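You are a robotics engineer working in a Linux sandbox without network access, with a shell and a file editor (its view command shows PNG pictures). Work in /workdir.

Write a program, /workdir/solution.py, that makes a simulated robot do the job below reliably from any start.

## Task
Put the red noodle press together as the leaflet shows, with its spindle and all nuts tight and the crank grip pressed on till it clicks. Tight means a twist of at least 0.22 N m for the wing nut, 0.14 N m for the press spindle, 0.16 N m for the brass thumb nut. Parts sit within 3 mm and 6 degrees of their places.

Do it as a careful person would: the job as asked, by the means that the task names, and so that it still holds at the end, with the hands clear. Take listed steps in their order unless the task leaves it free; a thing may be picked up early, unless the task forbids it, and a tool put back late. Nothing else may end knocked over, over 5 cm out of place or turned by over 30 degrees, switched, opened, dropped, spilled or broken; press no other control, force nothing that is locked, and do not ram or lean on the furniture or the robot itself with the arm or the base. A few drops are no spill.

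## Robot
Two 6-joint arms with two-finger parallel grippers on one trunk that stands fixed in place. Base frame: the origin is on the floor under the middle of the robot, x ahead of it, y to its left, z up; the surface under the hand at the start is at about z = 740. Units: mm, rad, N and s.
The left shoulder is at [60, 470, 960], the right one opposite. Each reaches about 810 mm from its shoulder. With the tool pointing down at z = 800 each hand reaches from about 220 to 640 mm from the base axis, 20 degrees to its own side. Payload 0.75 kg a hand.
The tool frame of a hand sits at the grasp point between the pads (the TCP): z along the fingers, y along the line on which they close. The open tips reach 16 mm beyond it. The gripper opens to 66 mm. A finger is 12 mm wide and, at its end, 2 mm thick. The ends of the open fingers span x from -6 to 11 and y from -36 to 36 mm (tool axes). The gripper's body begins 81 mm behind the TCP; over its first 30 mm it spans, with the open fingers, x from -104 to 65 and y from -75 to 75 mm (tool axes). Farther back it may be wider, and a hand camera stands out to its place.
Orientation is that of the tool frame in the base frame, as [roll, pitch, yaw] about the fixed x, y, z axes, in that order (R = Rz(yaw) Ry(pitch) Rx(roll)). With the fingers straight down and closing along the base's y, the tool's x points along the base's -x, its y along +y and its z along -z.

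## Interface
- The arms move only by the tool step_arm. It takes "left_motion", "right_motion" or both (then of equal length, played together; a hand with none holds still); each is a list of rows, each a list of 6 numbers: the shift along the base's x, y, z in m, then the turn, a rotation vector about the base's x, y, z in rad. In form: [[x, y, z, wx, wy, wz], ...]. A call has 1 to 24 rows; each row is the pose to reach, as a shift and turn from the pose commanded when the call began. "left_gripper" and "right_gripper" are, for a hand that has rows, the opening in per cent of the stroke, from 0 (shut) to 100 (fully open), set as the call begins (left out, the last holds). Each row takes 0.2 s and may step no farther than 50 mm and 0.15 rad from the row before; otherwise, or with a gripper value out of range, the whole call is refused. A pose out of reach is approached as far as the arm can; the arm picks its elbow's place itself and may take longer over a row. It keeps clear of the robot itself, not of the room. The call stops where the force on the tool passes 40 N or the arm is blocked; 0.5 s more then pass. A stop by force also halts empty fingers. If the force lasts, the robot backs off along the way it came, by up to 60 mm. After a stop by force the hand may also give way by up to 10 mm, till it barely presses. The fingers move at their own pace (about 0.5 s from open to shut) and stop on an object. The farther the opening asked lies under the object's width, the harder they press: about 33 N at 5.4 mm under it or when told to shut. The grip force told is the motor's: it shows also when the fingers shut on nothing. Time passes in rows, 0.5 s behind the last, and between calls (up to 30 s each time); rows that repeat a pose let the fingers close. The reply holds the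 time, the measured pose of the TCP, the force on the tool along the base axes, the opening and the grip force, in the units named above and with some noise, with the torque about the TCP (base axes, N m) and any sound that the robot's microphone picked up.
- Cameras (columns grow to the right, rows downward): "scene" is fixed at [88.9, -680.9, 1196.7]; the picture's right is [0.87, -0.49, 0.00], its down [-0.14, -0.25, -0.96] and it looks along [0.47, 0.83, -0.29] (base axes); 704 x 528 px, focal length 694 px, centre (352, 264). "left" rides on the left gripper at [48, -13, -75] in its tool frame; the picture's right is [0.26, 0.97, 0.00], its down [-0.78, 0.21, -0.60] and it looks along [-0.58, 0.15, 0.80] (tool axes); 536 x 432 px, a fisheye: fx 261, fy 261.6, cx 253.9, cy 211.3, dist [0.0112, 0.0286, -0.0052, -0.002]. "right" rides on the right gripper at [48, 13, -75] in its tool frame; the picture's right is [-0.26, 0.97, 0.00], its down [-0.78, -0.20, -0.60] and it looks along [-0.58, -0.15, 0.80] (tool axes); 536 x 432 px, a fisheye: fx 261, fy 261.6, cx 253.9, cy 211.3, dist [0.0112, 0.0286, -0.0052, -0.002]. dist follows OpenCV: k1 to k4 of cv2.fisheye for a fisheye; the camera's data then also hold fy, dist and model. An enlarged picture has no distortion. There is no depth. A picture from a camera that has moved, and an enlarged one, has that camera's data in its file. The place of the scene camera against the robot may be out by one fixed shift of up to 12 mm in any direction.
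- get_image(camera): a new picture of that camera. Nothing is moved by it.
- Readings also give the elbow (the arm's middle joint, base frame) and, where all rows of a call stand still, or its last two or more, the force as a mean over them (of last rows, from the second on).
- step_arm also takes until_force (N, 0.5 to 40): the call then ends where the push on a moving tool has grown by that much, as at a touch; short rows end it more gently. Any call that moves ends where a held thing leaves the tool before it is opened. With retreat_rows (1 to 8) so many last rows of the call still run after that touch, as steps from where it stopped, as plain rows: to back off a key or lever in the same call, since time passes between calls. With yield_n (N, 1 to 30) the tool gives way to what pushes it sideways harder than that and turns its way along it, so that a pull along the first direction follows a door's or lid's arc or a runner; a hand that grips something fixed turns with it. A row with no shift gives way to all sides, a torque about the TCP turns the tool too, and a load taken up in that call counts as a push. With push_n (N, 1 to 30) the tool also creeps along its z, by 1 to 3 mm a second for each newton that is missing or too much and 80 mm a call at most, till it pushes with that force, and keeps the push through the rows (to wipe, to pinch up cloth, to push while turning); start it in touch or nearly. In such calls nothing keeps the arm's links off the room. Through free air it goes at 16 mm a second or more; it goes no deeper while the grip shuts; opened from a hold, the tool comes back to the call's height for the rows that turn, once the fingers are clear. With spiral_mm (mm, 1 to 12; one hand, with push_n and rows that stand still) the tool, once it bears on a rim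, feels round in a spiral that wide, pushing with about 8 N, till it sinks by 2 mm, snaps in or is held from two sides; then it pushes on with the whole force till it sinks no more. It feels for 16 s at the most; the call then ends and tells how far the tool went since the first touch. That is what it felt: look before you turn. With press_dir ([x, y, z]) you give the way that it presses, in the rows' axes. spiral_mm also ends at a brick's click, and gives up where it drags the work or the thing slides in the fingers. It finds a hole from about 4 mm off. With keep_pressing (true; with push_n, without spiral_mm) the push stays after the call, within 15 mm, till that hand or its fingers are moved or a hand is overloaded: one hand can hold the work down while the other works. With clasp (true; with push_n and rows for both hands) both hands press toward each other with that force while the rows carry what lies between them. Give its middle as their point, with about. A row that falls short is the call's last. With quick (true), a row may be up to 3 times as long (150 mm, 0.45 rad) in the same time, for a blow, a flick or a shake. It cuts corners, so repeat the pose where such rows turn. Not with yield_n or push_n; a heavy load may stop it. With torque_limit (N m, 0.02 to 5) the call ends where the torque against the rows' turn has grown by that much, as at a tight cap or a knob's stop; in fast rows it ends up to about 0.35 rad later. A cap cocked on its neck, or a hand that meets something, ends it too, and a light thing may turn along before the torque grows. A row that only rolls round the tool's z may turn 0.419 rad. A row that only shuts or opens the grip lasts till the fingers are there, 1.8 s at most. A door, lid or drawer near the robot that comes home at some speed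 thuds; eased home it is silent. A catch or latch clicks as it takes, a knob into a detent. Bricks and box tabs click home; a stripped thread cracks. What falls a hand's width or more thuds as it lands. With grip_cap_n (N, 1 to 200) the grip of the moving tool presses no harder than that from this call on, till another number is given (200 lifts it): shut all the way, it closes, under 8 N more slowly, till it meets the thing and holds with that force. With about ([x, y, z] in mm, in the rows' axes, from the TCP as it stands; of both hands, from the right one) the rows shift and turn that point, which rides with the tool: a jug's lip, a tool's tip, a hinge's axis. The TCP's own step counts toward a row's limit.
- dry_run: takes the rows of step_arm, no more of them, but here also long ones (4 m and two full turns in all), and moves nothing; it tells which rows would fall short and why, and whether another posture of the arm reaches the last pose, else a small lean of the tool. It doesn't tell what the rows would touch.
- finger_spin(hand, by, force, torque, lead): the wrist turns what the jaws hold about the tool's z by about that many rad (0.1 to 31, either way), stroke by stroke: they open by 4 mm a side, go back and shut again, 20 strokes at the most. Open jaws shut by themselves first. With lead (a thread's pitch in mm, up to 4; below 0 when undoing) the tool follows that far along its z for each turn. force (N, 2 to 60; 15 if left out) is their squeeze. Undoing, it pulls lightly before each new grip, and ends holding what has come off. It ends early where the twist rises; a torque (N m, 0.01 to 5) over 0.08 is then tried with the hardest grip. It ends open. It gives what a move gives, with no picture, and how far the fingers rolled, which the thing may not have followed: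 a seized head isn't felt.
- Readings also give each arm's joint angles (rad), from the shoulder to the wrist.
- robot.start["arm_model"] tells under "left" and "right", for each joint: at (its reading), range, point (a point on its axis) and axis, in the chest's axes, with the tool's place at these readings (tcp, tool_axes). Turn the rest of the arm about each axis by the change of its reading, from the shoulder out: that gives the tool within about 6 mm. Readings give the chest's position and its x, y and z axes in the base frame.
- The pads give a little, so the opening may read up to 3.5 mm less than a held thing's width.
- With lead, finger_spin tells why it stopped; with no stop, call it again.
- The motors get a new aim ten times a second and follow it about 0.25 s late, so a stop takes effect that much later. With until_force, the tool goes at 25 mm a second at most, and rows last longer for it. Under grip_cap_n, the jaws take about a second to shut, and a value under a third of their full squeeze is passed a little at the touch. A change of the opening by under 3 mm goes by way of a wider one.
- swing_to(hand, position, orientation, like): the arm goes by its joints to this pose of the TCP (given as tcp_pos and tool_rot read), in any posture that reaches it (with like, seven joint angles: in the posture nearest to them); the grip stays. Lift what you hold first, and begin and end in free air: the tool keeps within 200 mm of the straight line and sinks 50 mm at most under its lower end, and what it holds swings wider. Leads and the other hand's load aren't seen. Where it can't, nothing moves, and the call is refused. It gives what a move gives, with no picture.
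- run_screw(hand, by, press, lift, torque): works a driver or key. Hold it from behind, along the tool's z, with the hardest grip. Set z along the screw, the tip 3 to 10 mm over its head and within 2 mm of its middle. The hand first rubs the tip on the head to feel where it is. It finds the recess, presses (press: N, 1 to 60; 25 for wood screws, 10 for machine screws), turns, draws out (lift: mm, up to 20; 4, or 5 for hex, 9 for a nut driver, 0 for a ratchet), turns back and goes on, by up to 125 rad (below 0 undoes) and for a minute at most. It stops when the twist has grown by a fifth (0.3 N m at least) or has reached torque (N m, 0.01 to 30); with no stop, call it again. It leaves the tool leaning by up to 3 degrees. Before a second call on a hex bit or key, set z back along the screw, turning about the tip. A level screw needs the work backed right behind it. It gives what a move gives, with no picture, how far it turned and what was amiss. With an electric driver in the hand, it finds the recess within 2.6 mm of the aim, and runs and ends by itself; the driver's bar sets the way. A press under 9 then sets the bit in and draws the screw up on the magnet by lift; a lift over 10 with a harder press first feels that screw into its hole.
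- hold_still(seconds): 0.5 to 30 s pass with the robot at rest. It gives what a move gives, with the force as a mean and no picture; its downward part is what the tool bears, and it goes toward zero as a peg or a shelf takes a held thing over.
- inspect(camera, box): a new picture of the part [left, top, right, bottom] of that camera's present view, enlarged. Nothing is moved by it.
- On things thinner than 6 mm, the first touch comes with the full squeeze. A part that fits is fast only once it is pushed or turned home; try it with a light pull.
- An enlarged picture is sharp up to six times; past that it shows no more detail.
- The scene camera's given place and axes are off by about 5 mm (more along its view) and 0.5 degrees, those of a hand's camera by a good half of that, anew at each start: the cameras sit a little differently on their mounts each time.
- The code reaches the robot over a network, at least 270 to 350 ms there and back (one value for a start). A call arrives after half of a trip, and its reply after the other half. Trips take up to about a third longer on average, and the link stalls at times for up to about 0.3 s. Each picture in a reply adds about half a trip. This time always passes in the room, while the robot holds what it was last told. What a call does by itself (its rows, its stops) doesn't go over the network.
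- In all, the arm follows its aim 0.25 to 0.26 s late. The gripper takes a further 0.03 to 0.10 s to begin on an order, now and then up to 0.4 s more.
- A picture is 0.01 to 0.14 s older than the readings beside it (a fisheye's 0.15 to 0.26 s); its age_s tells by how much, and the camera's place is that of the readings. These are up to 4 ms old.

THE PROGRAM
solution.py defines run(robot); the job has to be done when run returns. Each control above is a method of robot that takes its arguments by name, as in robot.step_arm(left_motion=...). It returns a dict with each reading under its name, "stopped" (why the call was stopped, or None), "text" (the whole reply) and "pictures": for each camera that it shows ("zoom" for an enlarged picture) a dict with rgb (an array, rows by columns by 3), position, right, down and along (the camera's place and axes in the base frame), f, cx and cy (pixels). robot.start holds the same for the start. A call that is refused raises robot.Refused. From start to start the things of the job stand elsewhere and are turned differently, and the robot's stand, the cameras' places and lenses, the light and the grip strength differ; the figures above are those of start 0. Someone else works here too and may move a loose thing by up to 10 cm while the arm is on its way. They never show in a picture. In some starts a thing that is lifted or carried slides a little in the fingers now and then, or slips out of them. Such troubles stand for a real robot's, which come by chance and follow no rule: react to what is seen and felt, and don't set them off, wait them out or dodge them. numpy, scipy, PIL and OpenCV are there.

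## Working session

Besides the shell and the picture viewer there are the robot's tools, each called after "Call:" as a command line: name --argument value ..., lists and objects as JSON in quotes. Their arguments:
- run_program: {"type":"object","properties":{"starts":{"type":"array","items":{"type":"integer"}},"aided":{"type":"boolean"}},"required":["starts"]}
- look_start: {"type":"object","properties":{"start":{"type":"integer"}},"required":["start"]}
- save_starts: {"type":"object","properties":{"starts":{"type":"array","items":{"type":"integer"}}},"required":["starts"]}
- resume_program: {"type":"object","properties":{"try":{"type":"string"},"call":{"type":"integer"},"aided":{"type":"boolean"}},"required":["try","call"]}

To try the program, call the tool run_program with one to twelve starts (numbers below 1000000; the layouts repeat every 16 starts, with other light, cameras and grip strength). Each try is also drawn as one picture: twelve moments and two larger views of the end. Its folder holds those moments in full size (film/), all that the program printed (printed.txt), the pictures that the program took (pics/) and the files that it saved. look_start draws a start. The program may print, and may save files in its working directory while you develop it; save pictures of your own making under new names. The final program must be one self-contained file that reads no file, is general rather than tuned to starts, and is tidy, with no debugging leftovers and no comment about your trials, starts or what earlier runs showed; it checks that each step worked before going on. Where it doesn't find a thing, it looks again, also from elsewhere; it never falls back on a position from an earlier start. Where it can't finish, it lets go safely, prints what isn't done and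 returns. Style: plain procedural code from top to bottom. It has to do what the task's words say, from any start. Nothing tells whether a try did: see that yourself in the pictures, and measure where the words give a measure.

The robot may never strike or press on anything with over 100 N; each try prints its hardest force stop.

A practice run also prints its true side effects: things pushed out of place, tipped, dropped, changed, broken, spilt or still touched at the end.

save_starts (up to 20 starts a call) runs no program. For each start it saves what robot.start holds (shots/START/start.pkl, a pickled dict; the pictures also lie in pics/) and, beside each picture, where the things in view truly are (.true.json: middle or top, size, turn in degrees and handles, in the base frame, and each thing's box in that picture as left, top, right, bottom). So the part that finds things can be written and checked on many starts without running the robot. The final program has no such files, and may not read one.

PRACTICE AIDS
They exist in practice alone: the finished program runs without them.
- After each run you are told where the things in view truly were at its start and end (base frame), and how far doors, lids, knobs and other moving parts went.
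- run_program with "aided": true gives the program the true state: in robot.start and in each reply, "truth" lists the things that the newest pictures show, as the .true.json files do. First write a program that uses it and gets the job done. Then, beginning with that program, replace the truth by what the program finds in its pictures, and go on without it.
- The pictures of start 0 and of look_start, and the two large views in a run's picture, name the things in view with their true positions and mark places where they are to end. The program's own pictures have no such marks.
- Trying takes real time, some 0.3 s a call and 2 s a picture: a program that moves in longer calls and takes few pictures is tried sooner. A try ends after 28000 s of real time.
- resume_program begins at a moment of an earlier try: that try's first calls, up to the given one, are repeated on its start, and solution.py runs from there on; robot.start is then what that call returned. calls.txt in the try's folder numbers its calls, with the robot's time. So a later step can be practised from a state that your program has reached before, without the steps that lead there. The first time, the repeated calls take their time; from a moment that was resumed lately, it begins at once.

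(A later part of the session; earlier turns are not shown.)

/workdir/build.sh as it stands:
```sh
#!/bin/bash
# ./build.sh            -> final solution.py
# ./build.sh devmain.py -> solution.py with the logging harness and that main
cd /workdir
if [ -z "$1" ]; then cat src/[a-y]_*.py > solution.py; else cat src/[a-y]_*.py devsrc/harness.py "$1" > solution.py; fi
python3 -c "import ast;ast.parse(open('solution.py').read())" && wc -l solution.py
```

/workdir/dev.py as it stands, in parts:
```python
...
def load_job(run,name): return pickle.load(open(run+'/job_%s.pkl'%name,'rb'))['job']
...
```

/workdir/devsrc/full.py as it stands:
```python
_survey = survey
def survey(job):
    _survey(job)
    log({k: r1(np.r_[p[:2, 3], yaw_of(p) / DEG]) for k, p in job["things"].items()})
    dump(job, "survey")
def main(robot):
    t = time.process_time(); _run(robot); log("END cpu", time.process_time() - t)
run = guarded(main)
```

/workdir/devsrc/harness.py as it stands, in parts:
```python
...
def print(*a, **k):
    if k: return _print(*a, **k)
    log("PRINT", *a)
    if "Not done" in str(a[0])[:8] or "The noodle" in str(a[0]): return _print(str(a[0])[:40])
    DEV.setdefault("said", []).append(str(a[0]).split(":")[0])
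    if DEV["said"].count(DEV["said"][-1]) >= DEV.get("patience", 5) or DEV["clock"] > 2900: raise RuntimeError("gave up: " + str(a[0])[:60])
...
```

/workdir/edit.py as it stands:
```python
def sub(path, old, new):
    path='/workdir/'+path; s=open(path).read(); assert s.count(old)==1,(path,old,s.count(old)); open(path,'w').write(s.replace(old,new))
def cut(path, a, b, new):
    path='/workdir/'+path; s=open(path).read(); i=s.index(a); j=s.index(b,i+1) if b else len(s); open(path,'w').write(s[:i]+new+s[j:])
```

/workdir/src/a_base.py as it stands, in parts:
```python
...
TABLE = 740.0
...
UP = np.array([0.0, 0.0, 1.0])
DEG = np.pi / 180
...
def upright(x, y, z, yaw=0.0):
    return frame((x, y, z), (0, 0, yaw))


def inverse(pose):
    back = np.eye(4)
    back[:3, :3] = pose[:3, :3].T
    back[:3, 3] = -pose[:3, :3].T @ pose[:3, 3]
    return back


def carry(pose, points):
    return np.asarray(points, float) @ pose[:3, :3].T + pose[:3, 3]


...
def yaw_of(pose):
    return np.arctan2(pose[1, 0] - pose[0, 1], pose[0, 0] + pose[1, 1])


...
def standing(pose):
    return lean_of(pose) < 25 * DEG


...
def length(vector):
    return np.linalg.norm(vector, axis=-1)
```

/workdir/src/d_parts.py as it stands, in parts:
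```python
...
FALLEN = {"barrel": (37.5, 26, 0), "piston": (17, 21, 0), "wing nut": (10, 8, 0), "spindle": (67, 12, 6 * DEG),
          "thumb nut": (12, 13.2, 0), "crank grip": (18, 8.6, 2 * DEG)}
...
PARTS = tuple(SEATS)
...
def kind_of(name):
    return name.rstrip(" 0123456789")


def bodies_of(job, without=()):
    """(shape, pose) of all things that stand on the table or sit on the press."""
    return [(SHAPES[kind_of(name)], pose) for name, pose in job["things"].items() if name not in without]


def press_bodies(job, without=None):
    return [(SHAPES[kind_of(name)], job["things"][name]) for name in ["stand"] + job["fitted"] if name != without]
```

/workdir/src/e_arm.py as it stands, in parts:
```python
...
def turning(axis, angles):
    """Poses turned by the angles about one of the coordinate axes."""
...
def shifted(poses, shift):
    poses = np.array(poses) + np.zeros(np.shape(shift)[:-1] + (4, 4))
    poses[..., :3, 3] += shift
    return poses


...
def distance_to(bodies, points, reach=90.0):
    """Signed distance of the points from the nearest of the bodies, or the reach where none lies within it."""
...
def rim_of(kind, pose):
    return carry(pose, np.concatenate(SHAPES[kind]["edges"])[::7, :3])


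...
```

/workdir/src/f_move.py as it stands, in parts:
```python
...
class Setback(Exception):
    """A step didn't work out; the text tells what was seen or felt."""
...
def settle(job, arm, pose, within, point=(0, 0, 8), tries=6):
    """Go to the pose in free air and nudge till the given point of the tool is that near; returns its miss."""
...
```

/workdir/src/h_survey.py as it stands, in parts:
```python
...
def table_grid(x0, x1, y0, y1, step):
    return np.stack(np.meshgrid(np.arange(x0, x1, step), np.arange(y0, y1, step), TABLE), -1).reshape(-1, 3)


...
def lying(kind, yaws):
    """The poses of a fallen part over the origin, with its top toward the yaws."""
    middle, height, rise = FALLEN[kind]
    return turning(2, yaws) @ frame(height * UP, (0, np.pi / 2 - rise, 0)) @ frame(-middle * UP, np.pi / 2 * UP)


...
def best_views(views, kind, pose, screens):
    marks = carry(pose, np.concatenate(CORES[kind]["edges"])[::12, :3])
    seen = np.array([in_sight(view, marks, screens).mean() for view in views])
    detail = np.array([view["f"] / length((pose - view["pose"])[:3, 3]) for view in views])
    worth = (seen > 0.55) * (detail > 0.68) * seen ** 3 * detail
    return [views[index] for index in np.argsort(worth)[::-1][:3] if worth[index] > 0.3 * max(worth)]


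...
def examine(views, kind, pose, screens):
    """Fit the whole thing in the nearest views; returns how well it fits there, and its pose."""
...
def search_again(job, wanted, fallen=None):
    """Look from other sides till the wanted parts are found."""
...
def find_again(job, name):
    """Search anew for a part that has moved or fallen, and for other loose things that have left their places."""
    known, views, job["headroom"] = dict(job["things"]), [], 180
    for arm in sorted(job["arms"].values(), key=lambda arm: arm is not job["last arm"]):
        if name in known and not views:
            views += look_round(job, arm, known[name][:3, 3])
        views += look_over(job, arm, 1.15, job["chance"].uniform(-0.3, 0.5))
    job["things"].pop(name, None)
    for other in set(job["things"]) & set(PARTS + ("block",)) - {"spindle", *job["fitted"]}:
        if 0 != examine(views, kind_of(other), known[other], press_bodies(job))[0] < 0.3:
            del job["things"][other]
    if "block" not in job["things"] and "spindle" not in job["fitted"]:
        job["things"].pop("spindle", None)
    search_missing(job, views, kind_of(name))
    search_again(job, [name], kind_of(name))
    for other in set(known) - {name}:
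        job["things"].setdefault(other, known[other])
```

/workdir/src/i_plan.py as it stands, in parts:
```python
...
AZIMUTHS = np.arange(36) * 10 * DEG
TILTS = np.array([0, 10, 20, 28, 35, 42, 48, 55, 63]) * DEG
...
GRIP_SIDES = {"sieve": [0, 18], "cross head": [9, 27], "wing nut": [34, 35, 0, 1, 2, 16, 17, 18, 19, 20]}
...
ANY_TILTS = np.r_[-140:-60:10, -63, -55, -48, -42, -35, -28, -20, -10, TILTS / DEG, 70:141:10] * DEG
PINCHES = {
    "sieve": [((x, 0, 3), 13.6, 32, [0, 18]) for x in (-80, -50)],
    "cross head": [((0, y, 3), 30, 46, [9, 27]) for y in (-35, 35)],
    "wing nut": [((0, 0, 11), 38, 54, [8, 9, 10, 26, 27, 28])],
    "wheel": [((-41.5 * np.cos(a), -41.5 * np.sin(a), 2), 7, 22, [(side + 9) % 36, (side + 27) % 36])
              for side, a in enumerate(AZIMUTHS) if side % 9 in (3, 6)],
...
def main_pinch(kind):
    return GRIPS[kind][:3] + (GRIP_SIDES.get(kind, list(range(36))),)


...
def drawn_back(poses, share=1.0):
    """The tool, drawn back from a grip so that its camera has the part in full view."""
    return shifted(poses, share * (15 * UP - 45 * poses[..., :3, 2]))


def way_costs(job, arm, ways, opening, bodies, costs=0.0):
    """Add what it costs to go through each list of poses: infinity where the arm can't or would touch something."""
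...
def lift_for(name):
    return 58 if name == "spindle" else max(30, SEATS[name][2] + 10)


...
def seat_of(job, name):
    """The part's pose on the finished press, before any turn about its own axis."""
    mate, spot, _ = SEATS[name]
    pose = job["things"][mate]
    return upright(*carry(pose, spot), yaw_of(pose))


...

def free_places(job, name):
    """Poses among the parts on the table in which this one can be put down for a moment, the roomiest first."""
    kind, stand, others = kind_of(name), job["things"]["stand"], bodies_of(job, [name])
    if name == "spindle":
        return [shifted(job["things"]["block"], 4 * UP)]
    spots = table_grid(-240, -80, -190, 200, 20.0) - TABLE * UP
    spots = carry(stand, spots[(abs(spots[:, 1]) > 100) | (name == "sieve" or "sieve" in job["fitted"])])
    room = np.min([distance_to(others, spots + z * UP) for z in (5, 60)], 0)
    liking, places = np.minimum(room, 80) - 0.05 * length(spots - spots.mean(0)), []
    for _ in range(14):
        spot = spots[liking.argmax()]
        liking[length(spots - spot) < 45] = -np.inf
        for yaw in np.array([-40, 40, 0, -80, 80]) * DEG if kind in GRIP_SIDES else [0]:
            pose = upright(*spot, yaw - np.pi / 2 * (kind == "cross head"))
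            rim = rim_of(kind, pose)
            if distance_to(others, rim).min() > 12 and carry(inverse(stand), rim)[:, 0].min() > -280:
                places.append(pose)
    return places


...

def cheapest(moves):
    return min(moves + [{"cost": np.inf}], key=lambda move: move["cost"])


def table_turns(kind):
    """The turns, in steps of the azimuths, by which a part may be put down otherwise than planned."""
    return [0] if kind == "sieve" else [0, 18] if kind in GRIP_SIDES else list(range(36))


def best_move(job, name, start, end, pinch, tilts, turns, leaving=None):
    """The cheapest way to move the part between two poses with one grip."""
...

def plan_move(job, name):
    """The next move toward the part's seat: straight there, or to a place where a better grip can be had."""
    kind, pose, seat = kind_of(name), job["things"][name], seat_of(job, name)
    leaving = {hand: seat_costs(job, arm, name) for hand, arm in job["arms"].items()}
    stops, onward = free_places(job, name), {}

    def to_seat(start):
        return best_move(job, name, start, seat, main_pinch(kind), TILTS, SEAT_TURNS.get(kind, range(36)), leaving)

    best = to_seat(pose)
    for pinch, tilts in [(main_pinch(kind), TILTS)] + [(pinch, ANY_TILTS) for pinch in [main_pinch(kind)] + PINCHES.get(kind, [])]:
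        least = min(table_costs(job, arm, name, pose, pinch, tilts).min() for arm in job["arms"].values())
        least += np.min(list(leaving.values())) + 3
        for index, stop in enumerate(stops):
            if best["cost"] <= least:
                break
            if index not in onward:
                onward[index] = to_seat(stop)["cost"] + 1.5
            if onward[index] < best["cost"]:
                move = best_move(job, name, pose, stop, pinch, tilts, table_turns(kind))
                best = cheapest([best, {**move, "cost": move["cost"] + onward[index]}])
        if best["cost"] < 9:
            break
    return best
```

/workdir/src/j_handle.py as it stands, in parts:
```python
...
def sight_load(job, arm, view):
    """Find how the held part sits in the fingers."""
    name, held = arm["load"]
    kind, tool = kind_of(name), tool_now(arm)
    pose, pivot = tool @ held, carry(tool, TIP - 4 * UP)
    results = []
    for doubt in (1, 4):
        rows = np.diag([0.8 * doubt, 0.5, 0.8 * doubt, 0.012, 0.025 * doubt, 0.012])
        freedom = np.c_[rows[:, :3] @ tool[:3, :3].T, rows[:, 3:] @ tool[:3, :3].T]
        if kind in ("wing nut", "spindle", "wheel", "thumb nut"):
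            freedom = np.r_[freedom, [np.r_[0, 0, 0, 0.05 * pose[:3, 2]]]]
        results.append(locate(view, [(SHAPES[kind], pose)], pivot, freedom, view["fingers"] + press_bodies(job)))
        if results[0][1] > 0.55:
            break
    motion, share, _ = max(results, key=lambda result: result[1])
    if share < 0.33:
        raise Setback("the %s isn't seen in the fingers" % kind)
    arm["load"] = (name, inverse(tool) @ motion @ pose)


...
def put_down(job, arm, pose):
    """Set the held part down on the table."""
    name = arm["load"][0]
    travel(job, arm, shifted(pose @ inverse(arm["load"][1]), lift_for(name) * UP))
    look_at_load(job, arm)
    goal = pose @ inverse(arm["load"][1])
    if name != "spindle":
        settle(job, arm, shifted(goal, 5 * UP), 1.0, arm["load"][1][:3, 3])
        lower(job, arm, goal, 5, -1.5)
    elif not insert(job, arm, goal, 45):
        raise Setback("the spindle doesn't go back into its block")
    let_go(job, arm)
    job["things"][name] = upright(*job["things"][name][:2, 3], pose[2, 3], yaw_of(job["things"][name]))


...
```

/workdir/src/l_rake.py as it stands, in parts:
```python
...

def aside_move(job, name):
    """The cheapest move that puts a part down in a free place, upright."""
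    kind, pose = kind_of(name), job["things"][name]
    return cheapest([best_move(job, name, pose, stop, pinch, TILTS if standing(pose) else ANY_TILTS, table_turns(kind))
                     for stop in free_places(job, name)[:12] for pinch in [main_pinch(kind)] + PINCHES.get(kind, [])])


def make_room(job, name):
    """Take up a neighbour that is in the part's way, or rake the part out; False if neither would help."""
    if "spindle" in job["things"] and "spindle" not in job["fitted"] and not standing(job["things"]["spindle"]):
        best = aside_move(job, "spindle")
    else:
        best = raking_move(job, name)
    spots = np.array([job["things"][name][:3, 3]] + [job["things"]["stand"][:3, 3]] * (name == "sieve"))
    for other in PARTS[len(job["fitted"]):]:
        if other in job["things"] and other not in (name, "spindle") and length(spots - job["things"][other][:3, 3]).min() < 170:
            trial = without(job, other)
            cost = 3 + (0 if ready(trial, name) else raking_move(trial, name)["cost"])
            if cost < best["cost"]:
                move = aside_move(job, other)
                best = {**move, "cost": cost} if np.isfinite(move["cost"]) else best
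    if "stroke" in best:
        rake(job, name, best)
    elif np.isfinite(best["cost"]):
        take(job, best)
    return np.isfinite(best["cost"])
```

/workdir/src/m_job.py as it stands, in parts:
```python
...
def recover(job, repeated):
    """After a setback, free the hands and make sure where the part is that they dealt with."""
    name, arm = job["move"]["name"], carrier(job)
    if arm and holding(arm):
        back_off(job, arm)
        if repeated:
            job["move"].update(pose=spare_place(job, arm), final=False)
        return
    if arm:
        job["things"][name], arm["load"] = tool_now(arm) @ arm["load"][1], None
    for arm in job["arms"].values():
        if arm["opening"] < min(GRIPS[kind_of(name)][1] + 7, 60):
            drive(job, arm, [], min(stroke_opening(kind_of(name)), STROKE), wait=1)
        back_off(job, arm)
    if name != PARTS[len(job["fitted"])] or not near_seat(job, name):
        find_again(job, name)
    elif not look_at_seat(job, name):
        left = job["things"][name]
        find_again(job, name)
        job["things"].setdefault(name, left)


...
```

```bash
cd /workdir; python3 - <<'E'
from edit import *
sub('src/h_survey.py','''    search_again(job, [name], kind_of(name))
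    for other in set(known) - {name}:
        job["things"].setdefault(other, known[other])
''','''    for other in sorted(set(known) - {name}):
        job["things"].setdefault(other, known[other])
    search_again(job, [name], kind_of(name))
''')
sub('src/h_survey.py','''    for other in set(job["things"]) & set(PARTS + ("block",)) - {"spindle", *job["fitted"]}:
        if 0 != examine(views, kind_of(other), known[other], press_bodies(job))[0] < 0.3:
            del job["things"][other]
''','''    for other in PARTS[len(job["fitted"]):] + ("block",):
        if other in job["things"] and other != "spindle" and best_views(views, kind_of(other), known[other], press_bodies(job)):
            if examine(views, kind_of(other), known[other], press_bodies(job))[0] < 0.3:
                del job["things"][other]
''')
cut('src/i_plan.py','def free_places','def cheapest','''def free_places(job, name, fallen=False):
    """Poses among the parts on the table in which this one can be put down for a moment, the roomiest first."""
    kind, stand, others = kind_of(name), job["things"]["stand"], bodies_of(job, [name])
    if name == "spindle" and not fallen:
        return [shifted(job["things"]["block"], 4 * UP)]
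    spots = table_grid(-240, -80, -190, 200, 20.0) - TABLE * UP
    spots = carry(stand, spots[(abs(spots[:, 1]) > 100) | (name == "sieve" or "sieve" in job["fitted"])])
    room = np.min([distance_to(others, spots + z * UP) for z in (5, 60)], 0)
    liking, places = np.minimum(room, 80) - 0.05 * length(spots - spots.mean(0)), []
    yaws = np.array([-40, 40, 0, -80, 80]) * DEG if kind in GRIP_SIDES else np.zeros(1)
    turns = lying(kind, AZIMUTHS[::4]) if fallen else turning(2, yaws - np.pi / 2 * (kind == "cross head"))
    for _ in range(14):
        spot = spots[liking.argmax()]
        liking[length(spots - spot) < 45] = -np.inf
        for pose in shifted(turns, spot):
            rim = rim_of(kind, pose)
            if distance_to(others, rim).min() > 12 and carry(inverse(stand), rim)[:, 0].min() > -280:
                places.append(pose)
    return places


def spare_place(job, arm):
    """The handiest free pose on the table for the held part, gripped as it is."""
    name, held = arm["load"]
    kind = kind_of(name)
    for fallen in (False, True)[:1 + (kind in FALLEN)]:
        places = np.reshape(free_places(job, name, fallen), (-1, 1, 4, 4))
        poses = (places @ turning(2, AZIMUTHS[table_turns(kind)])).reshape(-1, 4, 4)
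        grips = poses @ inverse(held)
        costs = way_costs(job, arm, [grips, drawn_back(grips), shifted(grips, lift_for(name) * UP)], arm["pinch"][2],
                          bodies_of(job), np.where(abs(grips[:, 2, 1]) < 0.25, 0, np.inf))
        if np.isfinite(costs).any():
            return poses[costs.argmin()]
    raise Setback("there is no place to put the %s down" % kind)


''')
sub('src/i_plan.py','''def plan_move(job, name):
    """The next move toward the part's seat: straight there, or to a place where a better grip can be had."""
    kind, pose, seat = kind_of(name), job["things"][name], seat_of(job, name)
''','''def aside_move(job, name):
    """The cheapest move that puts a part down in a free place: upright, or else lying so that it can be stood up."""
    kind, pose = kind_of(name), job["things"][name]
    stops = free_places(job, name)[:12]

    def move_between(start, ends):
        return cheapest([best_move(job, name, start, end, pinch, TILTS if standing(pose) else ANY_TILTS, table_turns(kind))
                         for end in ends for pinch in [main_pinch(kind)] + PINCHES.get(kind, [])])

    best = move_between(pose, stops)
    if best["cost"] > 6 and not standing(pose):
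        for stop in free_places(job, name, True)[:45]:
            move = move_between(pose, [stop])
            if move["cost"] + 3 < best["cost"]:
                best = cheapest([best, {**move, "cost": move["cost"] + move_between(stop, stops[:2])["cost"]}])
            if best["cost"] < 6:
                break
    return best


def plan_move(job, name):
    """The next move toward the part's seat: straight there, or to a place where a better grip can be had."""
    kind, pose, seat = kind_of(name), job["things"][name], seat_of(job, name)
    if not standing(pose):
        return aside_move(job, name)
''')
cut('src/l_rake.py','def aside_move','def make_room','')
sub('src/j_handle.py','''    if name != "spindle":
        settle(job, arm, shifted(goal, 5 * UP)''','''    if name != "spindle" or not standing(pose):
        settle(job, arm, shifted(goal, 5 * UP)''')
sub('src/j_handle.py','''    job["things"][name] = upright(*job["things"][name][:2, 3], pose[2, 3], yaw_of(job["things"][name]))
''','''    left = job["things"][name]
    job["things"][name] = upright(*left[:2, 3], pose[2, 3], yaw_of(left)) if standing(pose) else pose
''')
E
cat > /tmp/ly.py <<'E'
from dev import *
for run,name in (('runs/026_start73','barrel'),('runs/026_start78','barrel'),('runs/026_start65','piston'),('runs/026_start76','thumb nut')):
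    job=load_job(run,'found0'+name.replace(' ','')); t=time.time()
    if run[-2:]=='78':
        for k in ('die','ring'): del job['things'][k]
    for k in range(2):
        m=aside_move(job,name); print(run,name,'%.1f'%m['cost'],'%.0fs'%(time.time()-t),m.get('pose',np.eye(4))[:3,2:].T.ravel())
        if np.isinf(m['cost']) or standing(m['pose']): break
        job['things'][name]=m['pose']
E
python3 - < /tmp/ly.py
```

```text
runs/026_start73 barrel 4.3 4s [  1.     0.     0.   239.27  26.72 766.  ]
runs/026_start73 barrel 2.1 7s [  0.     0.     1.   336.8  326.71 740.  ]
runs/026_start78 barrel 2.0 2s [   0.      0.      1.    268.77 -160.49  740.  ]
runs/026_start65 piston 5.0 3s [  0.77   0.64   0.   343.13 110.07 761.  ]
runs/026_start65 piston 2.8 4s [  0.     0.     1.   356.15 121.   740.  ]
runs/026_start76 thumb nut 4.3 2s [  1.     0.     0.   211.11 379.86 753.2 ]
runs/026_start76 thumb nut 2.0 4s [  0.     0.     1.   223.06  39.86 740.  ]
```

```bash
cd /workdir; (timeout 400 python3 dry.py 4.1 8.1 > /tmp/d1.txt 2>&1 &) ; timeout 400 python3 dry.py 12.1 14.1 ; sleep 20; cat /tmp/d1.txt; ./build.sh devsrc/full.py; python3 -m pyflakes solution.py 2>&1 | head
```

```text
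12.1 36s  |sie [0.6]sp@l20/63:4.0 si(238,282) si(262,299) [1.1]l97/28:4.4
14.1 27s 
4.1 40s  |wi2 [0.9]r86/0:6.4 [0.7]r-50/55:3.2 l40/r80(20s)
8.1 35s  |wi1 [0.6]sp@l-0/63:12.4 wi(606,167) wi(604,196) wi(601,225) wi(599,254) wi(596,283) [0.7]l-89/28:2.3 l140
2281 solution.py
python3.13: No module named pyflakes
```

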